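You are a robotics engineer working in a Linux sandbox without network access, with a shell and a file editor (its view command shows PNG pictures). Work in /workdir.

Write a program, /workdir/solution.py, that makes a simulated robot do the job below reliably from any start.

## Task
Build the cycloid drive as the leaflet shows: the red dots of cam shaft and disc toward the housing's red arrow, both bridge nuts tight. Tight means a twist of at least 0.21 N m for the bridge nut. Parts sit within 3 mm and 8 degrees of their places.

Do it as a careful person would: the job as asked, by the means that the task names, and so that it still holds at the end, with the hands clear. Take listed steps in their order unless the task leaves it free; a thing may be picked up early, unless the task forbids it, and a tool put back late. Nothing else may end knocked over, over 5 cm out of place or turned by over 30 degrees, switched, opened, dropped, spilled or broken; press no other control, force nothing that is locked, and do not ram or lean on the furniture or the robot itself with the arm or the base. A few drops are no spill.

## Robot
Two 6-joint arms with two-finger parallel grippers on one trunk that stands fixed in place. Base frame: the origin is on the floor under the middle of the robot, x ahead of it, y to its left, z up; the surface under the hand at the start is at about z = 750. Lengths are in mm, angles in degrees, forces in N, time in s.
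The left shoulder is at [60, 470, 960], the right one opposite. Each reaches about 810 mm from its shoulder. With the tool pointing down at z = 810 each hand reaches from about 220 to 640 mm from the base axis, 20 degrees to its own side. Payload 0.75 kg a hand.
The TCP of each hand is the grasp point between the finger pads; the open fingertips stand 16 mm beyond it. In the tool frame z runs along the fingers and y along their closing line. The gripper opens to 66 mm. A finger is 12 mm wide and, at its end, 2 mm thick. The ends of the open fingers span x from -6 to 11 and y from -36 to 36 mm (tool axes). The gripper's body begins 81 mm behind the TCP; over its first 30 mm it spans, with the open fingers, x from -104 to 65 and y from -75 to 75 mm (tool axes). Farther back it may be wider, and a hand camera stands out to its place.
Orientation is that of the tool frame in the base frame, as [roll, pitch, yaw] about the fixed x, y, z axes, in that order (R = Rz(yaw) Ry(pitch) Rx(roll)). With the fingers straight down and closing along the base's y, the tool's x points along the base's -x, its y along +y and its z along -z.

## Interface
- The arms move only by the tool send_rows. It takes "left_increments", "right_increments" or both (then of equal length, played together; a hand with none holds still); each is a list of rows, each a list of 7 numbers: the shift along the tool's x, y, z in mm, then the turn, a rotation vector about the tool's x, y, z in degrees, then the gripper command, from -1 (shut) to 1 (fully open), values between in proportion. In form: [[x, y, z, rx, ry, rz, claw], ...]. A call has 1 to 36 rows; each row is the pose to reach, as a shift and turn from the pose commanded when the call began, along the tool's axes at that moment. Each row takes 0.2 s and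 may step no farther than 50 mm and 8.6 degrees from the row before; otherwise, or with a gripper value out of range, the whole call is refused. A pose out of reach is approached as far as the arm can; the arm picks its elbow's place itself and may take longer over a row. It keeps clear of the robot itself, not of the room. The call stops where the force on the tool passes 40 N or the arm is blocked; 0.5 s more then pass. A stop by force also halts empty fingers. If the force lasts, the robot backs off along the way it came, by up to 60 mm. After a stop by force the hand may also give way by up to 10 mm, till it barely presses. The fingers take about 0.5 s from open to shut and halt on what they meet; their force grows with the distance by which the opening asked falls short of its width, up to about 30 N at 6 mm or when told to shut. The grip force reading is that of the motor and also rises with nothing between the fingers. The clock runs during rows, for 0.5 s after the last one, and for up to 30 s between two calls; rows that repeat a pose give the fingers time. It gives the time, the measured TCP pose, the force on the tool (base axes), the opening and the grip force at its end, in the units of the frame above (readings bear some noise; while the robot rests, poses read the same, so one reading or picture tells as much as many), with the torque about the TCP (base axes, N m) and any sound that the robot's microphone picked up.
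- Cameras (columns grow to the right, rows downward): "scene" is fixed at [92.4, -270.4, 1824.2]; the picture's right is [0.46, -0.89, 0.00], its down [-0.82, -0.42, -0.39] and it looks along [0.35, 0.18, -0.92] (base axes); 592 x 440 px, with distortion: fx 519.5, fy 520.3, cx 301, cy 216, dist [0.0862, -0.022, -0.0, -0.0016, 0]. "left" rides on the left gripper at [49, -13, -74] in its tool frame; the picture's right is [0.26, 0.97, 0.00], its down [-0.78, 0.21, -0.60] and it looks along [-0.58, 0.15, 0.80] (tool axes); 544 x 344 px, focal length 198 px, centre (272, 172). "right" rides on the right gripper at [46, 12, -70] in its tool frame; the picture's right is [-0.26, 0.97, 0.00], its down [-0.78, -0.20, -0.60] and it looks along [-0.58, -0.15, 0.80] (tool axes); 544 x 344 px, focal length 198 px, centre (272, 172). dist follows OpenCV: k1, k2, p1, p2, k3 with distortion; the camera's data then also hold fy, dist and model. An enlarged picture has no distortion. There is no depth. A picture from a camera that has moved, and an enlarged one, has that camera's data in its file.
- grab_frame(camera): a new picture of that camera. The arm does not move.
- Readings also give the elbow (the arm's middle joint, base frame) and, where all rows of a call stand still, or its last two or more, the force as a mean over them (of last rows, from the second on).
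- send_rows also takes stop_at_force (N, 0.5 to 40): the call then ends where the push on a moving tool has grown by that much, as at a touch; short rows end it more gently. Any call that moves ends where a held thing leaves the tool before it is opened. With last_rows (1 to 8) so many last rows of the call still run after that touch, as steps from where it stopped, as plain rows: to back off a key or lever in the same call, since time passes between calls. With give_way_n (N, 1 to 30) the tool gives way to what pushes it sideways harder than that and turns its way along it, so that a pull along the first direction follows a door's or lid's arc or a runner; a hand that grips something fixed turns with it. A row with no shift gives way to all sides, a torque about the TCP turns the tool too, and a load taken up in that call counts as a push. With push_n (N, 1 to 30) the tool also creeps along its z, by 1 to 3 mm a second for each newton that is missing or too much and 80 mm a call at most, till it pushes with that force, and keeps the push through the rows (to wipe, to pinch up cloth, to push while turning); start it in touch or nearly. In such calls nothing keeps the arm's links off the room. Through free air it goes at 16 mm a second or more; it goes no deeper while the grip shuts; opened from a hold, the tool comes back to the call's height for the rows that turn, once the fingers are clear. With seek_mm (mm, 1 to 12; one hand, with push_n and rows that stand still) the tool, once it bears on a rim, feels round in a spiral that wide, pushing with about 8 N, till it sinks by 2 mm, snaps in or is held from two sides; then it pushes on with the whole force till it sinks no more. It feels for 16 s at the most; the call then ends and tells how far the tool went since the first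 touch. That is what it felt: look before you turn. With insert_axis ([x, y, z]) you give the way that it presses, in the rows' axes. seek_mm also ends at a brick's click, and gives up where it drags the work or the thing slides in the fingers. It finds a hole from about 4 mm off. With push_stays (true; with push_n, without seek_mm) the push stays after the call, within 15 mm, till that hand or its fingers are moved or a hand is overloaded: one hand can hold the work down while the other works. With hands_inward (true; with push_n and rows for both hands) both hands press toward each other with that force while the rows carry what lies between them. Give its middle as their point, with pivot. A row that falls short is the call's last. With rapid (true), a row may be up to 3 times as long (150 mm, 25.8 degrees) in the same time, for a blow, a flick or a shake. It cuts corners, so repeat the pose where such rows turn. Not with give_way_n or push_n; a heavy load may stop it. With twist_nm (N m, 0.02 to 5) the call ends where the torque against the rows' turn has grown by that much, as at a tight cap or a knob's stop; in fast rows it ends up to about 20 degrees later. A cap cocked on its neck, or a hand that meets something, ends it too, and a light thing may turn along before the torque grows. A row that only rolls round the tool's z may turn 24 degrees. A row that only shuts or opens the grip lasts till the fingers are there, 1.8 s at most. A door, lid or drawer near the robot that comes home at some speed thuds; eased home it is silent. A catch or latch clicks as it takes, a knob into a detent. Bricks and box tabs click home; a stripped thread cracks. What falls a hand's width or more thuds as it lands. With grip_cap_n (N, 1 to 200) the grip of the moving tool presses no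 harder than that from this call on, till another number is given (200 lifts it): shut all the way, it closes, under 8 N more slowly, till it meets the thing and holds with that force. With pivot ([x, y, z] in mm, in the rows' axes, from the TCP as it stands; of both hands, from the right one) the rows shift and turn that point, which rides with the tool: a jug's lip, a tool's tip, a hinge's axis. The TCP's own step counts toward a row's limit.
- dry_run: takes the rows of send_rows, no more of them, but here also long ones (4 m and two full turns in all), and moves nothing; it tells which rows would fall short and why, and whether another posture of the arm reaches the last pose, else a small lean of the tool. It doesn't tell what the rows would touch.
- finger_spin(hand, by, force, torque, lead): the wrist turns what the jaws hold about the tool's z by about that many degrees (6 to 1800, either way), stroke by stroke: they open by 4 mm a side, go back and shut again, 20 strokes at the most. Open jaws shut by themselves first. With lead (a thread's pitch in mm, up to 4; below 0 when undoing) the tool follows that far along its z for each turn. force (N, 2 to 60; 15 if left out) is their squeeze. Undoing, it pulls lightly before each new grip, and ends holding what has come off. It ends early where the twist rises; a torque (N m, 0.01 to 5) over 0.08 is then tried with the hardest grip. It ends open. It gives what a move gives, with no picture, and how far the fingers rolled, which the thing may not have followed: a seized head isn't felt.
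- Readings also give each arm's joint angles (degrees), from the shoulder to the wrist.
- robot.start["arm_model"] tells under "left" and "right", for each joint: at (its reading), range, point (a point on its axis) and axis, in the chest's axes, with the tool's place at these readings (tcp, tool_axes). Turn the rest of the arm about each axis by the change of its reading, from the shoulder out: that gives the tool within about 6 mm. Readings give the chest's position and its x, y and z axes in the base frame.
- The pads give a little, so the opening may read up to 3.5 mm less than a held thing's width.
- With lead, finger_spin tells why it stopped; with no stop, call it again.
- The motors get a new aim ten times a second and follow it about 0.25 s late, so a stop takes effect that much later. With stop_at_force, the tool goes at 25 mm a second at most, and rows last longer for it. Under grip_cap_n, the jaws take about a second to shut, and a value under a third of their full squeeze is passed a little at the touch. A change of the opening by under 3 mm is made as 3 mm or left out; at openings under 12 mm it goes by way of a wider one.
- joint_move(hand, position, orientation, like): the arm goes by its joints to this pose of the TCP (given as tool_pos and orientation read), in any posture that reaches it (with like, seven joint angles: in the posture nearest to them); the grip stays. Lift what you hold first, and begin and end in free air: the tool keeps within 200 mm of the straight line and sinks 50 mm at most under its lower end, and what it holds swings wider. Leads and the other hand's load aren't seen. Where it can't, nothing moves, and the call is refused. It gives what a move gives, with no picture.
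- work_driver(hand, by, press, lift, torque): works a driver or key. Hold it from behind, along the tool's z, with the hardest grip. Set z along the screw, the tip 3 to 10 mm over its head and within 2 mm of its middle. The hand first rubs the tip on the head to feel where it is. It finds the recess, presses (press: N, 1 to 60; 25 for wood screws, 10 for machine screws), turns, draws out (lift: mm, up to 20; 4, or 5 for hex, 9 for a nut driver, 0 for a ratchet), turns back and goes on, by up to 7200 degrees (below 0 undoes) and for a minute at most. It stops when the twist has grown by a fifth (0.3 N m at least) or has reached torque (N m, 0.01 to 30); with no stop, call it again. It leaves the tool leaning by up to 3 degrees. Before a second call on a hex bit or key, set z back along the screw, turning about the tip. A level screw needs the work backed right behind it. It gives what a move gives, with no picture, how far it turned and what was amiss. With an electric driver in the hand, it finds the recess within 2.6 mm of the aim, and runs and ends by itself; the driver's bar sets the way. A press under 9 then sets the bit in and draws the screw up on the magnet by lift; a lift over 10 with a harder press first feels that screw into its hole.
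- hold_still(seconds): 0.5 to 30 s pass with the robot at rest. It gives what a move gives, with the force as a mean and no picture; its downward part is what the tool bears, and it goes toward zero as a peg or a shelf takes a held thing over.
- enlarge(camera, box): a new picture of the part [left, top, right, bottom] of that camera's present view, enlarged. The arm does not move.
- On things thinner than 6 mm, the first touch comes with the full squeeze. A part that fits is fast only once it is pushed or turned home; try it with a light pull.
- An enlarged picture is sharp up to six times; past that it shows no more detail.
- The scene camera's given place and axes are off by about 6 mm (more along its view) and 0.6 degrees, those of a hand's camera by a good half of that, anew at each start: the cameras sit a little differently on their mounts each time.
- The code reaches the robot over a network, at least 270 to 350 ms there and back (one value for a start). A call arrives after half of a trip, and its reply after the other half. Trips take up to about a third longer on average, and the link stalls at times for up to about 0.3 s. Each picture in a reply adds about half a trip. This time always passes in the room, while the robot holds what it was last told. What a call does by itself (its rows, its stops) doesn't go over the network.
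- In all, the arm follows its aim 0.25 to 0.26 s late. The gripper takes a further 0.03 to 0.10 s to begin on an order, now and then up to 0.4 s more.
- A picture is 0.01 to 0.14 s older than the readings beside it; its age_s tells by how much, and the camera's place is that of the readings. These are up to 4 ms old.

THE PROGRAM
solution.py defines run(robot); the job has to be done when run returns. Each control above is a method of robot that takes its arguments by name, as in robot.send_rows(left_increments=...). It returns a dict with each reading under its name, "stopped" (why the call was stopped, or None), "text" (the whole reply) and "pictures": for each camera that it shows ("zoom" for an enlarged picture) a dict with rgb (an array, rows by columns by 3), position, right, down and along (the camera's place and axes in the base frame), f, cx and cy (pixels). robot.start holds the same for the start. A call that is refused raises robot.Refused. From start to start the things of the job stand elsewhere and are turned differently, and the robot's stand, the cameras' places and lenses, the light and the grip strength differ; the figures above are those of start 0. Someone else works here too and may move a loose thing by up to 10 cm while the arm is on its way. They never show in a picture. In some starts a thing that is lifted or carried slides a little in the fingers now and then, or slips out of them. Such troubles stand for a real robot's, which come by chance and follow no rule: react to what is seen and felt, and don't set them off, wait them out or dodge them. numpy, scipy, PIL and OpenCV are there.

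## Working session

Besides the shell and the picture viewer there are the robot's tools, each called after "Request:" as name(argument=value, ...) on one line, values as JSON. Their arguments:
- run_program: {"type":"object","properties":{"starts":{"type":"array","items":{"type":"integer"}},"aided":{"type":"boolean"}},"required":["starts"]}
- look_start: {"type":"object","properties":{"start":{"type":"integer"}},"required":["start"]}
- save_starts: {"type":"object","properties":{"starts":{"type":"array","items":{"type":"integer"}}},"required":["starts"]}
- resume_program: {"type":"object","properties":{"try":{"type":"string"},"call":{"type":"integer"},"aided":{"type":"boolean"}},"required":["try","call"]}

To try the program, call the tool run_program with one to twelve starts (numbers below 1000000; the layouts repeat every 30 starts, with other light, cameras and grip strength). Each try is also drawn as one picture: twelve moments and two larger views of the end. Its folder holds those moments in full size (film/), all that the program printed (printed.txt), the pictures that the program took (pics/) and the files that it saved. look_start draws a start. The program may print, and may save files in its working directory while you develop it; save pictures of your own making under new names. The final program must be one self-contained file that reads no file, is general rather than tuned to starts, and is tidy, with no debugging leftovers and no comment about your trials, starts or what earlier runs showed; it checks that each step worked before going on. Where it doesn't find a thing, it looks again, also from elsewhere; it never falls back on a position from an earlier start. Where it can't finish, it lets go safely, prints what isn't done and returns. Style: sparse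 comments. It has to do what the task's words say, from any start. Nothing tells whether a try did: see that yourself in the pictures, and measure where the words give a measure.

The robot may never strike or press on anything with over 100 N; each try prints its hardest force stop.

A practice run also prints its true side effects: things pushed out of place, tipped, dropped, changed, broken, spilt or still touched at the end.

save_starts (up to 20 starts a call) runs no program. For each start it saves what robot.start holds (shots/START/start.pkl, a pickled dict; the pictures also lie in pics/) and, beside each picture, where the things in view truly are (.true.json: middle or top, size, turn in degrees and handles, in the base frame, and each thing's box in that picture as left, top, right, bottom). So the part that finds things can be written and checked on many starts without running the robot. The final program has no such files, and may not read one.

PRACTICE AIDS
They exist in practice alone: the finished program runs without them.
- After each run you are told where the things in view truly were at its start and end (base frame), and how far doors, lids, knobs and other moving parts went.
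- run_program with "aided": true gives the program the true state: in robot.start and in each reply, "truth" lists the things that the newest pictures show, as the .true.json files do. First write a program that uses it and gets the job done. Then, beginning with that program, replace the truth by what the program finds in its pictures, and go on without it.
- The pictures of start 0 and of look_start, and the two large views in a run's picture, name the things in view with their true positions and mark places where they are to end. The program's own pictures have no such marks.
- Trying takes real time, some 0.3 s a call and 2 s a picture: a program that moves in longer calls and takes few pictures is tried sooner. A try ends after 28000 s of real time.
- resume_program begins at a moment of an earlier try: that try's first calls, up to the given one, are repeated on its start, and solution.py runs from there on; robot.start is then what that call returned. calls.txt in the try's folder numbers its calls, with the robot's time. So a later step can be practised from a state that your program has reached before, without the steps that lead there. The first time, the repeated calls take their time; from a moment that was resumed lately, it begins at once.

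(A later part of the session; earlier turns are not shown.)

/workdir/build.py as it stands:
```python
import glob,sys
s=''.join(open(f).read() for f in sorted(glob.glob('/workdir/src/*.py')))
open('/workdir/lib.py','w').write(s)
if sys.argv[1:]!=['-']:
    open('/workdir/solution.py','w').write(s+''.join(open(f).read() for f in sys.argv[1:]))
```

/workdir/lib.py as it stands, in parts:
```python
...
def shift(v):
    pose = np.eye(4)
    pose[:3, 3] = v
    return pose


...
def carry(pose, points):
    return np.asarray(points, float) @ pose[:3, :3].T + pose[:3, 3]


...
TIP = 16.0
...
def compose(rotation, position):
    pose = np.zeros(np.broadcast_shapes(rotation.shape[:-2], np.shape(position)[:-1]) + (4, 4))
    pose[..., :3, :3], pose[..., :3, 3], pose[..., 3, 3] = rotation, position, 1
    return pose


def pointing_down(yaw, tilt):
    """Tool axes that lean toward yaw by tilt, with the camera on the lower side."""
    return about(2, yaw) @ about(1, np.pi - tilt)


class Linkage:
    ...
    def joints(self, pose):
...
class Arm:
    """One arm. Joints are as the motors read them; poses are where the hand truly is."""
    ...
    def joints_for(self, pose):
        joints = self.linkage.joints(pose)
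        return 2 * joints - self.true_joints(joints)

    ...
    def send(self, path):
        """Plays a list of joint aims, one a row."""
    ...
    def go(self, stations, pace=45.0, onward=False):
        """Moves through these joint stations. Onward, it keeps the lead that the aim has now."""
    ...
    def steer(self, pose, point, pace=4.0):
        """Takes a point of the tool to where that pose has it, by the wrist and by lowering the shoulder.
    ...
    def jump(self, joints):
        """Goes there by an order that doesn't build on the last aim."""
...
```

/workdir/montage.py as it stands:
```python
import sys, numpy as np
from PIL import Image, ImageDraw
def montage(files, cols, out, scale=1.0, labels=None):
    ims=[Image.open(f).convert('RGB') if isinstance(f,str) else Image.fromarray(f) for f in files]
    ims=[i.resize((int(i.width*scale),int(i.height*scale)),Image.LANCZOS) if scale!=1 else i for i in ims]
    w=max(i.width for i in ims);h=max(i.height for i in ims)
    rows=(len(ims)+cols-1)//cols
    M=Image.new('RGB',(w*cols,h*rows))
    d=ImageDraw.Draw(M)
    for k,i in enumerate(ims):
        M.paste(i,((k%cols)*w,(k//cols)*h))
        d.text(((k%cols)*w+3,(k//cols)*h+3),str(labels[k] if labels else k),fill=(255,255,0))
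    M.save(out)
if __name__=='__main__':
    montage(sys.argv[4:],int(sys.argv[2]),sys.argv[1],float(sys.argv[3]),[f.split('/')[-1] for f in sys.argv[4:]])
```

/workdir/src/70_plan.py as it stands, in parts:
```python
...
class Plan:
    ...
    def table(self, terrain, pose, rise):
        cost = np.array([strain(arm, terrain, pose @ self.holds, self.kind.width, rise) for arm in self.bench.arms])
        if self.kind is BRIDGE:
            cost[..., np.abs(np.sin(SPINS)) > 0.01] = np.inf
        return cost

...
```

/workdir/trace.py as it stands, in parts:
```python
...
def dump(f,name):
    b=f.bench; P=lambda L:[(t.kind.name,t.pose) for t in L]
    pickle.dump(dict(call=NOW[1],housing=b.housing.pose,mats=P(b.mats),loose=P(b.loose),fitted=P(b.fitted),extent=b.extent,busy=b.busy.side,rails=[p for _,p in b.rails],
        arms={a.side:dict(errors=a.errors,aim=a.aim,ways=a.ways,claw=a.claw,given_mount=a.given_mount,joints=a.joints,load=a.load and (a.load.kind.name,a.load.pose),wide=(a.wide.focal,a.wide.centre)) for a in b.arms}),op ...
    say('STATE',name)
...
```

```bash
cd /workdir && awk '/STATE flange/{p=1} p' runs/013_start18/trace.txt | cut -c1-230 | head -50; echo; awk '/STATE flange/{p=1} p' runs/013_start4/trace.txt | cut -c1-230 | head -24
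```

```text
  1153 #583 STATE flange
  1173 #591   study bridge plate k90 n1 sc 0.89 [ 467.55 -359.01  771.7 ] lean 1.3 d [ 0.02 -0.11  1.7  -0.   -1.26 -0.06]
  1180 #593   see grip bridge plate k91 sc 0.89 sh 0.81 d [ 0.33 -0.26  1.89 -0.01 -1.33 -0.16]
  1184 #595   steer [ 0.73  0.5  -2.01] F[-6. -1. 11.] op60.8
  1185 #596   steer [-4.03 -0.84 -7.28] F[-9. -2. 21.] op61.2
  1187 #597   steer [-4.46 -0.76 -8.26] F[-12.  -3.  29.] op60.8
  1188 #598 STOPPED send_rows stopped in row 1 (right hand): the force on the tool passed its limit at 40 N (the readings are from after the stop); the commanded pose is now the measured one | time_s: 1188.5 left_tool_pos: [312.8,
  1191 #600   grip raised Stopped('stopped in row 1 (right hand): the force on the tool passed its limit at 40 N (the readings are from after the stop); the commanded pose is now the measured one')
  1211 #608   study bridge plate k92 n1 sc 0.54 [ 474.25 -359.59  774.41] lean 0.7 d [ 6.66 -0.62  4.41 -0.46  0.53  0.46]
  1218 #610   see grip bridge plate k93 sc 0.54 sh 0.81 d [ 2.58 -7.95  2.54 -0.07 -0.81  0.02]
  1222 #612   steer [-1.04 -0.28 -1.58] F[-1.  1.  7.] op60.8
  1224 #613   steer [-1.59 -0.06 -6.3 ] F[-5. -0. 18.] op60.8
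  1226 #614   steer [-3.94 -0.19 -7.37] F[-9. -2. 28.] op61.2
  1231 #617   grip right bridge plate [ 474. -360.  770.] lean 0 tilt 7 None F[ 0.  2. -4.] op61.6
  1254 #631   sweep 7 views
  1254 #631   collect bridge plate [(482, -347, 770, 0, 0.95)]
  1254 #631   search bridge plate [ 474.25 -359.59  770.  ]
  1275 #639   study bridge plate k94 n1 sc 0.89 [ 481.45 -347.71  771.87] lean 1.2 d [-0.01 -0.45  1.87 -0.02 -1.24 -0.12]
  1282 #641   see grip bridge plate k95 sc 0.88 sh 0.82 d [-0.02 -0.17  1.62  0.01 -1.31 -0.12]
  1286 #643   steer [-0.65  0.63 -2.3 ] F[ 0.  0. 10.] op61.6
  1288 #644   steer [-2.02  0.06 -7.43] F[-7. -2. 20.] op61.6
  1289 #645   steer [-4.91 -0.37 -8.32] F[-11.  -4.  32.] op61.6
  1290 #646 STOPPED send_rows stopped in row 1 (right hand): the force on the tool passed its limit at 40 N (the readings are from after the stop); the commanded pose is now the measured one | time_s: 1290.5 left_tool_pos: [312.9,
  1293 #648   grip raised Stopped('stopped in row 1 (right hand): the force on the tool passed its limit at 40 N (the readings are from after the stop); the commanded pose is now the measured one')
  1313 #656   study bridge plate k96 n1 sc 0.51 [ 488.64 -350.82  775.2 ] lean 1.2 d [ 7.1  -3.15  5.2  -0.44  1.06  0.24]
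  1321 #658   see grip bridge plate k97 sc 0.55 sh 0.83 d [ 0.96 -1.39 -0.69 -0.54  0.5  -0.25]
  1325 #660   steer [-0.88 -0.43 -1.03] F[-5. -1.  3.] op61.6
  1326 #661   steer [-2.61 -1.17 -5.1 ] F[-7. -2.  8.] op61.6
  1328 #662   steer [-2.92 -1.07 -5.73] F[-7. -2. 17.] op61.6
  1334 #665   grip right bridge plate [ 489. -351.  775.] lean 0 tilt 14 None F[ 1.  2. -5.] op61.2
  1358 #681   sweep 8 views
  1358 #681   collect bridge plate [(492, -305, 770, 0, 0.95)]
  1358 #681   search bridge plate [ 488.64 -350.82  775.2 ]
  1379 #689   study bridge plate k98 n1 sc 0.89 [ 491.17 -305.91  771.57] lean 1.2 d [-0.24 -0.43  1.57  0.18 -1.21 -0.17]
  1383 #691   see grip bridge plate k99 sc 0.93 sh 0.81 d [ 0.76 -0.21  1.78 -0.05  0.04 -0.03]
  1386 #693   steer [ 0.62  0.03 -1.98] F[-2. -1.  8.] op60.8
  1388 #694   steer [-1.23 -0.7  -6.8 ] F[-6. -3. 18.] op60.8
  1390 #695   steer [-4.36 -1.59 -7.99] F[-8. -4. 26.] op60.8
  1395 #698   grip right bridge plate [ 491. -306.  770.] lean 0 tilt 7 None F[ 0.  0. -4.] op60.8
  1426 #720   sweep 11 views
  1426 #720   collect bridge plate [(499, -300, 770, 0, 0.95)]
  1426 #720   search bridge plate [ 491.17 -305.91  770.  ]
  1447 #728   study bridge plate k100 n1 sc 0.89 [ 498.23 -300.64  771.44] lean 1.3 d [-0.24 -0.37  1.44  0.2  -1.25 -0.03]
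  1451 #730   see grip bridge plate k101 sc 0.94 sh 0.80 d [ 0.92 -0.19  1.53 -0.06  0.04 -0.01]
  1455 #732   steer [ 0.15 -0.27 -2.4 ] F[-0.  0. 10.] op60.8
  1456 #733   steer [-1.95 -1.1  -7.29] F[-8. -2. 21.] op60.8
  1458 #734   steer [-4.23 -1.55 -8.05] F[-11.  -5.  28.] op60.8
  1459 #735 STOPPED send_rows stopped in row 1 (right hand): the force on the tool passed its limit at 40 N (the readings are from after the stop); the commanded pose is now the measured one | time_s: 1458.9 left_tool_pos: [312.9,
  1462 #737   grip raised Stopped('stopped in row 1 (right hand): the force on the tool passed its limit at 40 N (the readings are from after the stop); the commanded pose is now the measured one')
  1482 #745   study bridge plate k102 n1 sc 0.89 [ 503.46 -301.78  771.61] lean 1.3 d [ 5.33 -1.12  1.61  0.17 -1.25 -0.17]

   916 #470 STATE flange
   929 #476   study bridge plate k76 n2 sc 0.93 [ 512.26 -347.54  772.96] lean 1.8 d [ 0.5   0.13  2.96 -0.15 -1.8  -0.25]
   933 #478   see grip bridge plate k78 sc 0.92 sh 0.81 d [ 0.52 -0.09  3.7   0.09 -1.74 -0.06]
   936 #480   steer [ 0.95 -0.17 -1.87] F[-5. -2.  8.] op60.8
   938 #481   steer [-3.18 -0.82 -6.76] F[-6. -1. 18.] op60.8
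   940 #482   steer [-3.45 -0.85 -7.68] F[-11.  -3.  24.] op60.8
   946 #485   grip right bridge plate [ 512. -348.  770.] lean 0 tilt 0 None F[ 1. -0. -6.] op61.3
   968 #499   sweep 7 views
   968 #499   collect bridge plate [(519, -353, 770, 0, 0.96)]
   968 #499   search bridge plate [ 512.26 -347.54  770.  ]
   981 #505   study bridge plate k79 n2 sc 0.93 [ 519.13 -352.63  773.11] lean 2.0 d [ 0.74  0.16  3.11 -0.2  -2.01 -0.22]
   985 #507   see grip bridge plate k81 sc 0.92 sh 0.82 d [-0.   -0.4   3.48  0.09 -1.57 -0.09]
   989 #509   steer [ 0.12 -0.61 -2.9 ] F[-6. -2.  9.] op61.3
   990 #510   steer [-2.4  -0.78 -7.92] F[-8. -1. 20.] op61.3
   992 #511   steer [-5.21 -1.22 -8.42] F[-11.  -3.  26.] op61.3
   998 #514   grip right bridge plate [ 519. -353.  770.] lean 0 tilt 7 None F[ 0.  1. -5.] op61.3
  1020 #528   sweep 7 views
  1020 #528   collect bridge plate [(526, -345, 770, 0, 0.96)]
  1020 #528   search bridge plate [ 519.13 -352.63  770.  ]
  1033 #534   study bridge plate k82 n2 sc 0.92 [ 526.7  -345.45  773.18] lean 2.0 d [ 0.4  -0.01  3.19 -0.16 -1.96 -0.25]
  1037 #536   see grip bridge plate k84 sc 0.92 sh 0.82 d [ 0.38 -0.43  3.4   0.08 -1.52 -0.09]
  1041 #538   steer [-0.25  0.29 -3.  ] F[-5. -1. 10.] op61.0
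  1043 #539   steer [-1.33  0.22 -7.65] F[-8. -3. 20.] op61.3
  1045 #540   steer [-4.9  -0.74 -8.57] F[-10.  -3.  27.] op61.3
```

```bash
cd /workdir && sed -i 's/np.abs(np.sin(SPINS)) > 0.01/np.abs(np.cos(SPINS)) > 0.01/' src/70_plan.py && cat > t5.py <<'EOF'
def run(robot):
    a=Arm(robot,'left'); b=Arm(robot,'right'); rng=np.random.default_rng(int(a.joints[0]*1e4)%1000); R=[]
    P=lambda arm,x,y,z,yaw=0.,t=0.:compose(pointing_down(yaw,t),np.array([x,y,z]))
    b.jump(b.joints_for(P(b,320,-480,985.))); a.jump(a.joints_for(P(a,320,300,950.)))
    for n in range(10):
        r=rng.uniform(350,570); h=rng.uniform(-1.1,-.6); T=P(a,60+r*np.cos(h),470+r*np.sin(h),865.,h+rng.uniform(-1.5,1.5))
        a.go([a.joints_for(shift(Z*70)@T)]); a.go([a.joints_for(shift(Z*25)@T)],20); a.go([a.joints_for(shift(Z*13)@T)],12)
        rec=[('go',a.aim,a.joints,a.ways)]
        if n%2: a.send([a.aim]*4); rec.append(('hold',a.aim,a.joints,a.ways))
        for rise in (7,4,3,2,1,-4,-9):
            m=a.steer(shift(Z*rise)@T,TIP*Z); rec.append((rise,a.aim,a.joints,a.ways,m))
            if n%2: a.send([a.aim]*4); rec.append(('hold',a.aim,a.joints,a.ways,carry(shift(Z*rise)@T,TIP*Z)-carry(a.tool,TIP*Z)))
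        R.append((r,rec))
    pickle.dump(R,open('steer.pkl','wb'))
EOF
python3 build.py trace.py t5.py; python3 montage.py v/a.png 3 1 runs/013_start18/k090* runs/013_start18/k091* runs/013_start4/k076* runs/013_start18/k003* runs/013_start18/k004* runs/013_start18/k005*
```

```text
(no output)
```

Request:
run_program(starts=[18], aided=true)

```text
start 18: the program ran to its end; ended at 238 s after 142 calls; force stops 0; side effects: none; picture: runs/014_start18/film.png
truly, at the start (base frame, mm): drive housing middle [408.0, -87.0, 786.0], turned 15.0 degrees; ring pin middle [320.0, 309.0, 771.0], turned -179.0 degrees; ring pin middle [483.0, 165.0, 771.0], turned 117.0 degrees; ring pin middle [431.0, 254.0, 771.0], turned 119.0 degrees; ring pin middle [408.0, 168.0, 771.0], turned -140.0 degrees; ring pin middle [442.0, 323.0, 763.0], turned -66.0 degrees; ring pin middle [310.0, 240.0, 771.0], turned 149.0 degrees; ring pin middle [353.0, 305.0, 771.0], turned -106.0 degrees; ring pin middle [429.0, 289.0, 771.0], turned 43.0 degrees; ring pin middle [273.0, 236.0, 763.0], turned 127.0 degrees; cam shaft middle [324.0, 73.0, 786.0], turned -149.0 degrees; bronze bush middle [387.0, 124.0, 768.0], turned -74.0 degrees; lobed disc middle [300.0, -320.0, 768.0], turned 103.0 degrees; output flange middle [371.0, -453.0, 779.0], turned 35.0 degrees; bridge plate middle [457.0, -362.0, 770.0], turned -85.0 degrees; bridge nut middle [481.0, 294.0, 765.0], turned 82.0 degrees
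truly, at the end (base frame, mm): drive housing middle [408.0, -87.0, 786.0], turned 15.0 degrees; ring pin middle [320.0, 309.0, 771.0], turned -179.0 degrees; ring pin middle [483.0, 165.0, 771.0], turned 117.0 degrees; ring pin middle [431.0, 254.0, 771.0], turned 119.0 degrees; ring pin middle [408.0, 168.0, 771.0], turned -140.0 degrees; ring pin middle [442.0, 323.0, 763.0], turned -66.0 degrees; ring pin middle [310.0, 240.0, 771.0], turned 149.0 degrees; ring pin middle [353.0, 305.0, 771.0], turned -106.0 degrees; ring pin middle [429.0, 289.0, 771.0], turned 43.0 degrees; ring pin middle [273.0, 236.0, 763.0], turned 127.0 degrees; cam shaft middle [324.0, 73.0, 786.0], turned -149.0 degrees; bronze bush middle [387.0, 124.0, 768.0], turned -74.0 degrees; lobed disc middle [300.0, -320.0, 768.0], turned 103.0 degrees; output flange middle [371.0, -453.0, 779.0], turned 35.0 degrees; bridge plate middle [457.0, -362.0, 770.0], turned -85.0 degrees; bridge nut middle [481.0, 294.0, 765.0], turned 82.0 degrees
```

View /workdir/v/a.png

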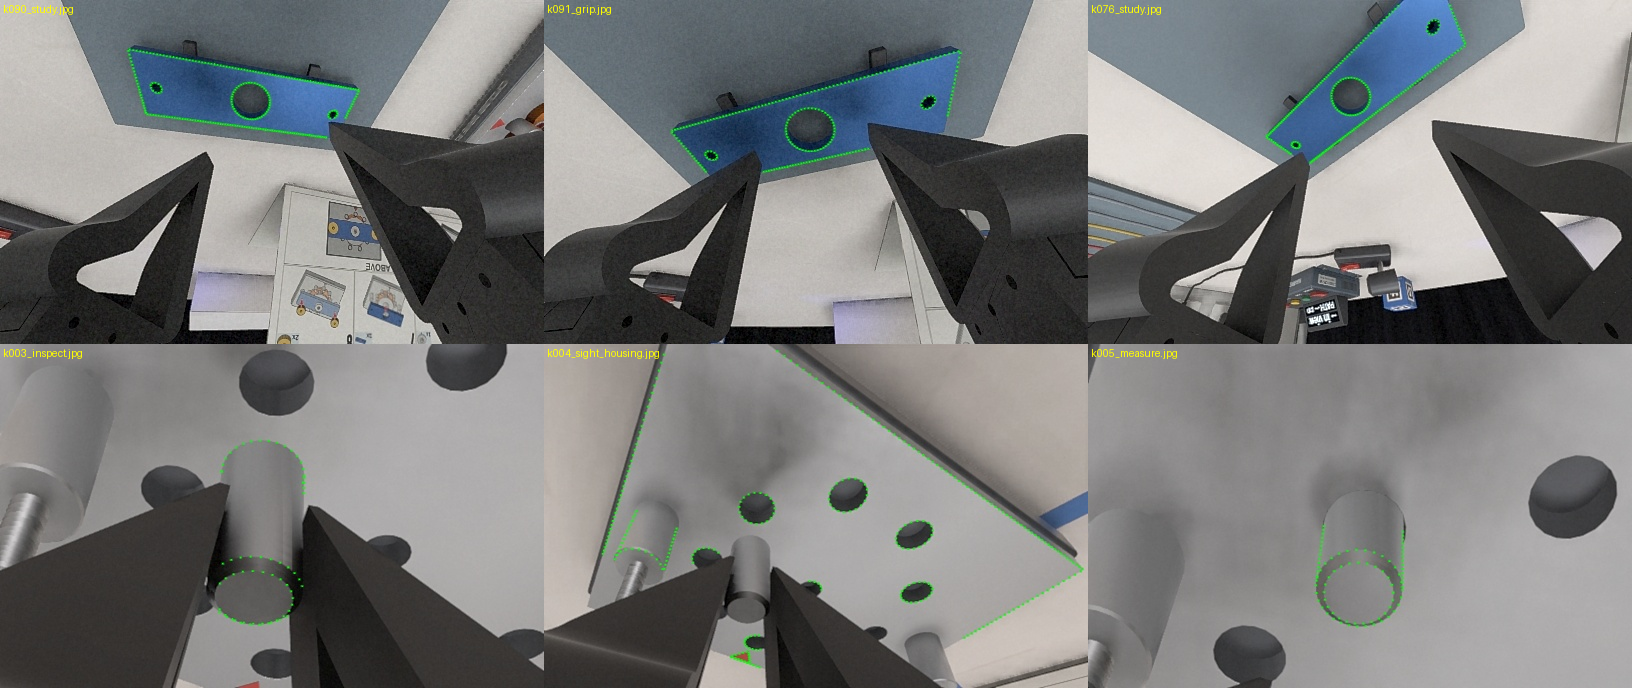

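```bash
cd /workdir && ls && wc -l src/* && cat src/10_geometry.py src/20_parts.py
```

```text
__pycache__
an1.py
an2.py
an3.py
build.py
c1.py
c2.py
c3.py
cal.pkl
cal8.pkl
cal9.pkl
d9.py
dev.py
e1.py
e2.py
e2a.txt
e2b.txt
e3.py
e4.py
e5.py
e6.py
e7.py
f1.py
f2.pkl
f2.py
f3.py
f4.py
kin.py
lib.py
m1.py
m2.py
m3.py
m4.py
mats30.pkl
metro.py
montage.py
pics
runs
sh1.py
shots
solution.py
src
start0
t1.py
t2.py
t3.py
t4.py
t5.py
top.py
top.txt
trace.py
v
  190 src/10_geometry.py
  189 src/20_parts.py
  207 src/30_view.py
  240 src/40_arm.py
   89 src/45_survey.py
  202 src/48_find.py
  114 src/50_room.py
  201 src/60_bench.py
  102 src/70_plan.py
  263 src/80_job.py
 1797 total
"""Assembles the cycloid drive with two soft arms and their hand cameras.

Lengths are in mm, angles in radians. A pose is a 4 x 4 matrix. A part's frame has its origin in
the middle of its foot, z up its axis and x toward its red mark.
"""
import copy
import functools
import itertools

import cv2
import numpy as np
from scipy.optimize import least_squares
from scipy.spatial import ConvexHull
from scipy.spatial.transform import Rotation

DEG = np.pi / 180
X, Y, Z = np.eye(3)


# ---------------------------------------------------------------- geometry

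def unit(v):
    return v / (np.linalg.norm(v, axis=-1, keepdims=True) + 1e-12)


def norm(v):
    return float(np.linalg.norm(v))


def wrap(angle, period=2 * np.pi):
    return (angle + period / 2) % period - period / 2


def heading(v):
    return float(np.arctan2(v[1], v[0]))


def polar(radius, angle, z=0.0):
    return np.stack(np.broadcast_arrays(radius * np.cos(angle), radius * np.sin(angle), z), -1)


def shift(v):
    pose = np.eye(4)
    pose[:3, 3] = v
    return pose


def turn(vector):
    pose = np.eye(4)
    pose[:3, :3] = cv2.Rodrigues(np.asarray(vector, float))[0]
    return pose


def turn_of(pose):
    return Rotation.from_matrix(pose[:3, :3]).as_rotvec()


def inverse(pose):
    out = np.eye(4)
    out[:3, :3] = pose[:3, :3].T
    out[:3, 3] = -pose[:3, :3].T @ pose[:3, 3]
    return out


def carry(pose, points):
    return np.asarray(points, float) @ pose[:3, :3].T + pose[:3, 3]


def nudge(pose, step):
    """Shifts by step[:3] and turns by step[3:] about the pose's origin, along the outer axes."""
    out = turn(step[3:]) @ pose
    out[:3, 3] = pose[:3, 3] + step[:3]
    return out


def gap(pose, other):
    """The nudge that takes pose to other."""
    return np.r_[other[:3, 3] - pose[:3, 3], turn_of(other @ inverse(pose))]


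def lean(pose):
    return float(np.arccos(np.clip(pose[2, 2], -1, 1)))


def yaw_of(pose):
    return float(np.arctan2(pose[1, 0] - pose[0, 1], pose[0, 0] + pose[1, 1]))


def standing(position, yaw=0.0):
    return shift(position) @ turn(Z * yaw)


class Solid:
    """A convex body, as the planes that bound it."""

    def __init__(self, corners):
        self.corners = np.asarray(corners, float)
        self.planes = np.unique(ConvexHull(self.corners).equations.round(5), axis=0)
        self.middle = (self.corners.min(0) + self.corners.max(0)) / 2
        self.radius = np.linalg.norm(self.corners - self.middle, axis=1).max()

    def distance(self, points):
        return (points @ self.planes[:, :3].T + self.planes[:, 3]).max(-1)

    def hides(self, points, eye, margin):
        ray = eye - points
        along = np.clip(((self.middle - points) * ray).sum(1) / (ray * ray).sum(1), 0, 1)
        off = np.linalg.norm(points + along[:, None] * ray - self.middle, axis=1)
        near = off < self.radius + abs(margin)
        if near.any():
            start = points[near] @ self.planes[:, :3].T + self.planes[:, 3] - margin
            slope = ray[near] @ self.planes[:, :3].T
            slope[np.abs(slope) < 1e-9] = 1e-9
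            cut = -start / slope
            enter = np.where(slope < 0, cut, 0).max(1)
            leave = np.where(slope > 0, cut, 1).min(1)
            near[near] = np.maximum(enter, 0) < np.minimum(leave, 1)
        return near


def block(low, high):
    return Solid(list(itertools.product(*zip(low, high))))


class Shape:
    """The edges that a thing shows and the solids that it is made of."""

    def __init__(self, step=1.5):
        self.step = step
        self.points = np.zeros((0, 3))
        self.tangents = np.zeros((0, 3))
        self.rods = []
        self.solids = []

    def edge(self, points, tangents):
        self.points = np.r_[self.points, points]
        self.tangents = np.r_[self.tangents, np.broadcast_to(unit(tangents), points.shape)]
        return self

    def spread(self, length):
        count = max(2, int(length / self.step + 0.37))
        return (np.arange(count) + 0.5) / count

    def line(self, a, b):
        a, b = np.asarray(a, float), np.asarray(b, float)
        return self.edge(a + self.spread(norm(b - a))[:, None] * (b - a), b - a)

    def polygon(self, corners):
        for a, b in zip(corners, np.roll(corners, -1, 0)):
            self.line(a, b)
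        return self

    def circle(self, radius, z, at=(0, 0)):
        angle = self.spread(2 * np.pi * radius) * 2 * np.pi
        return self.edge(polar(radius, angle, z) + [at[0], at[1], 0], polar(1, angle + np.pi / 2))

    def rod(self, radius, low, high, at=(0, 0), chamfers=(0, 0), rims=(True, True)):
        rings = []
        for z, way, chamfer, rim in zip((low, high), (1, -1), chamfers, rims):
            for r, h in sorted({(radius - chamfer, z), (radius, z + way * chamfer)}):
                rings.append(polar(r, np.arange(24) * np.pi / 12, h) + [at[0], at[1], 0])
                if rim:
                    self.circle(r, h, at)
        self.rods.append((radius, low + chamfers[0], high - chamfers[1], np.array([at[0], at[1], 0.0])))
        self.solids.append(Solid(np.concatenate(rings)))
        return self

    def slab(self, x, y, low, high):
        self.solids.append(block((-x, -y, low), (x, y, high)))
        return self.polygon(np.array([(x, y, high), (-x, y, high), (-x, -y, high), (x, -y, high)]))

    def hides(self, points, eye, margin):
        hidden = np.zeros(len(points), bool)
        for solid in self.solids:
            hidden |= solid.hides(points, eye, margin)
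        return hidden

    def outline(self, eye):
        """The edge points that face the eye, and their tangents."""
        points, tangents = [self.points], [self.tangents]
        for radius, low, high, at in self.rods:
            way = eye - at
            half = np.arccos(min(1.0, radius / (np.hypot(way[0], way[1]) + 1e-9)))
            z = low + self.spread(high - low) * (high - low)
            for side in (half, -half):
                points.append(polar(radius, heading(way) + side, z) + at)
                tangents.append(np.tile(Z, (len(z), 1)))
        points, tangents = np.concatenate(points), np.concatenate(tangents)
        front = ~self.hides(points, eye, -0.15)
        return points[front], tangents[front]


# ---------------------------------------------------------------- parts

TABLE = 750.0
MAT_SIDE, MAT_HEIGHT, RAILS = 240.0, 8.0, 7.0
PLATE = 25.8
RING = polar(45.0, np.arange(9) * 40 * DEG)
POSTS = np.array([(0, 68.0, 0), (0, -68.0, 0)])
ECCENTRIC = 3.0


class Kind:
    """What all parts of one sort share.

    period: the turn about z after which it looks the same, 0 for any.
    width, level: the width between the fingers, and the height at which their tips hold it.
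    slant: a tilt of the hand that is still fine for fitting it.
    marks: points that are red.
    """

    def __init__(self, name, shape, period=0.0, width=0.0, level=0.0, slant=10 * DEG, marks=(), stain=None,
                 rolls=False, reversible=False):
        self.name, self.shape, self.period = name, shape, period
        self.width, self.level, self.slant = width, level, slant
        self.marks = np.array(marks, float).reshape(-1, 3)
        self.stain, self.rolls, self.reversible = stain, rolls, reversible
        self.corners = np.concatenate([solid.corners for solid in shape.solids])
        self.height = self.corners[:, 2].max()
        self.radius = np.linalg.norm(self.corners[:, :2], axis=1).max()
        self.middle = Z * self.height / 2
        self.span = 2 * np.linalg.norm(self.corners - self.middle, axis=1).max()


def housing_shape():
    shape = Shape(2.0).slab(64, 82, 12, PLATE)
    shape.solids.append(block((-66, -85, 0), (66, 85, 12)))
    shape.circle(5.17, PLATE)
    for hole in RING:
        shape.circle(6.17, PLATE, hole)
    for post in POSTS:
        shape.rod(7.5, PLATE, PLATE + 26.3, post, rims=(False, True))
        shape.rod(3.0, PLATE + 26.3, PLATE + 45.35, post, chamfers=(0, 1.05), rims=(False, True))
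    return shape.polygon(np.array([(53.55, 0, 0), (63, 6, 0), (63, -6, 0)]) + Z * (PLATE + 0.25))


def shaft_shape():
    shape = Shape(1.2).rod(5, 0, 8.9, chamfers=(1.2, 0), rims=(True, False))
    shape.rod(9, 8.9, 28.7, (ECCENTRIC, 0), chamfers=(0, 1.15))
    return shape.rod(5, 28.7, 55.6, chamfers=(0, 1.2), rims=(False, True)).circle(2.3, 28.8, (7.95, 0))


def disc_shape():
    t = np.arange(150) * 2 * np.pi / 150
    tangent = unit(polar(45, t + np.pi / 2) - polar(9 * ECCENTRIC, 9 * t + np.pi / 2))
    profile = polar(45, t) - polar(ECCENTRIC, 9 * t) - 6.65 * np.cross(tangent, Z)
    shape = Shape(2.0).edge(profile + Z * 8.1, tangent).rod(19.4, 8.1, 20, rims=(False, True))
    shape.solids.append(Solid([p + Z * z for p in profile[::3] for z in (0, 8.1)]))
    for hole in polar(29.1, (22.5 + 90 * np.arange(4)) * DEG):
        shape.circle(6.65, 8.1, hole)
    return shape.circle(15.4, 20).circle(3.35, 8.2, (29.5, -2.65)).circle(5.25, 8.2, (29.5, -2.65))


def flange_shape():
    shape = Shape(2.0).rod(36, 17.3, 22.3).rod(14, 22.3, 42.5, rims=(False, True)).circle(5.43, 42.5)
    shape.solids += flange_pins().solids
    return shape


def flange_pins():
    shape = Shape(0.7)
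    for pin in polar(29.1, (22.5 + 90 * np.arange(4)) * DEG):
        shape.rod(3.0, 0, 17.3, pin, chamfers=(0.8, 0), rims=(False, False))
    return shape


def bridge_shape():
    shape = Shape(2.0).slab(22.6, 80, 0, 10).circle(14.7, 10)
    for post in POSTS:
        shape.circle(3.6, 10, post)
    return shape


def nut_shape():
    shape = Shape(1.5).rod(15.05, 4.7, 15).circle(3.05, 15)
    shape.solids += Shape().rod(7.5, 0, 4.7).solids
    return shape


def mat_shape():
    return Shape(6.0).slab(MAT_SIDE / 2, MAT_SIDE / 2, 0, MAT_HEIGHT)


HOUSING = Kind("housing", housing_shape(), 2 * np.pi, marks=[(60, 0, PLATE + 0.3)])
MAT = Kind("mat", mat_shape(), np.pi / 2)
STAND = Kind("stand", Shape(1.5).rod(15, 0, 6).circle(6, 6), stain="dark")
PIN = Kind("ring pin", Shape(1.2).rod(6, 0, 26, chamfers=(1.2, 1.2)), 0, 12, 13, 14 * DEG,
           rolls=True, reversible=True)
SHAFT = Kind("cam shaft", shaft_shape(), 2 * np.pi, 10, 41, 20 * DEG, [(7.95, 0, 28.9), (2, 0, 55.8)], "dark",
             rolls=True)
BUSH = Kind("bush", Shape(1.5).rod(15, 0, 19.2).circle(9.45, 19.2).circle(9.45, 0), 0, 30, 9, 14 * DEG,
            stain="warm", rolls=True, reversible=True)
DISC = Kind("lobed disc", disc_shape(), 2 * np.pi, 38.8, 13, marks=[(29.5, -2.65, 8.3)], stain="warm")
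FLANGE = Kind("output flange", flange_shape(), np.pi / 2, 28, 29)
BRIDGE = Kind("bridge plate", bridge_shape(), np.pi, 45.2, 3, stain="blue")
NUT = Kind("bridge nut", nut_shape(), 0, 30.5, 7, 4 * DEG, stain="warm")


class Thing:
    """A part, with its pose and the covariance of a nudge from that pose."""

    def __init__(self, kind, pose, place=3.0, angle=3 * DEG):
        self.kind, self.shape, self.pose = kind, kind.shape, pose
        self.doubt(place, angle)

    def doubt(self, place, angle):
        self.spread = np.diag(np.r_[np.ones(3) * place, np.ones(3) * angle] ** 2)

    def turn_by(self, vector):
        self.pose = shift(self.middle) @ turn(vector) @ shift(-self.middle) @ self.pose

    def learn(self, firmness, pull):
        self.spread = np.linalg.inv(np.linalg.inv(self.spread) + firmness)
        self.pose = nudge(self.pose, self.spread @ pull)

    @property
    def middle(self):
        return carry(self.pose, self.kind.middle)

    @property
    def corners(self):
        return carry(self.pose, self.kind.corners)

    @property
    def body(self):
        return self.shape, self.pose


# ---------------------------------------------------------------- the hand

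TIP = 16.0
PAD_X = 3.3
FINGER_SECTIONS = [(TIP, -1.7, 8.3, 0.0, 1.7), (-15, -12.3, 14.8, 3.15, 14.9), (-33, -18, 27, 5, 24),
                   (-50, -18, 30, 5, 26), (-81, -18, 20, 5, 26)]


def finger_corners(section, side, opening):
    z, back, front, inner, outer = section
    return np.array([(x, side * (opening / 2 + y), z)
                     for x, y in ((back, inner), (front, inner), (front, outer), (back, outer))])


def finger_solids(opening):
    shape = Shape()
    for side in (1, -1):
        rings = [finger_corners(section, side, opening) for section in FINGER_SECTIONS]
        shape.solids += [Solid(np.concatenate(part)) for part in (rings[:2], rings[1:3], rings[2:])]
    return shape


def finger_edges(opening):
    shape = Shape(1.0)
    for side in (1, -1):
        tip, root = (finger_corners(section, side, opening) for section in FINGER_SECTIONS[:2])
        shape.line(tip[0], tip[1]).line(tip[0], root[0]).line(tip[2], root[2])
    return shape


def finger_points(opening):
    points = []
    for side in (1, -1):
        rings = np.array([finger_corners(section, side, opening) for section in FINGER_SECTIONS])
        rings = np.concatenate([rings, (rings + np.roll(rings, 1, 1)) / 2], 1)
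        for low, high, count in zip(rings, rings[1:], (6, 2, 2, 2)):
            points += [low + (high - low) * k / count for k in range(count)]
    return np.concatenate(points)


def lattice(xs, ys, zs):
    return np.array(list(itertools.product(xs, ys, zs)), float)


BODY_POINTS = np.concatenate([
    lattice((-25, 25), np.linspace(-75, 75, 7), (-81, -110)),
    lattice((40, 68), (-28, 0, 28), (-68, -95)),
    lattice((-104, -80, -55), (-32, 0, 32), (-85,)),
    lattice((-120,), (-32, 0, 32), (-105, -130, -155)),
    lattice((-35, 35), (-35, 35), (-140, -170, -200, -230)),
])
```

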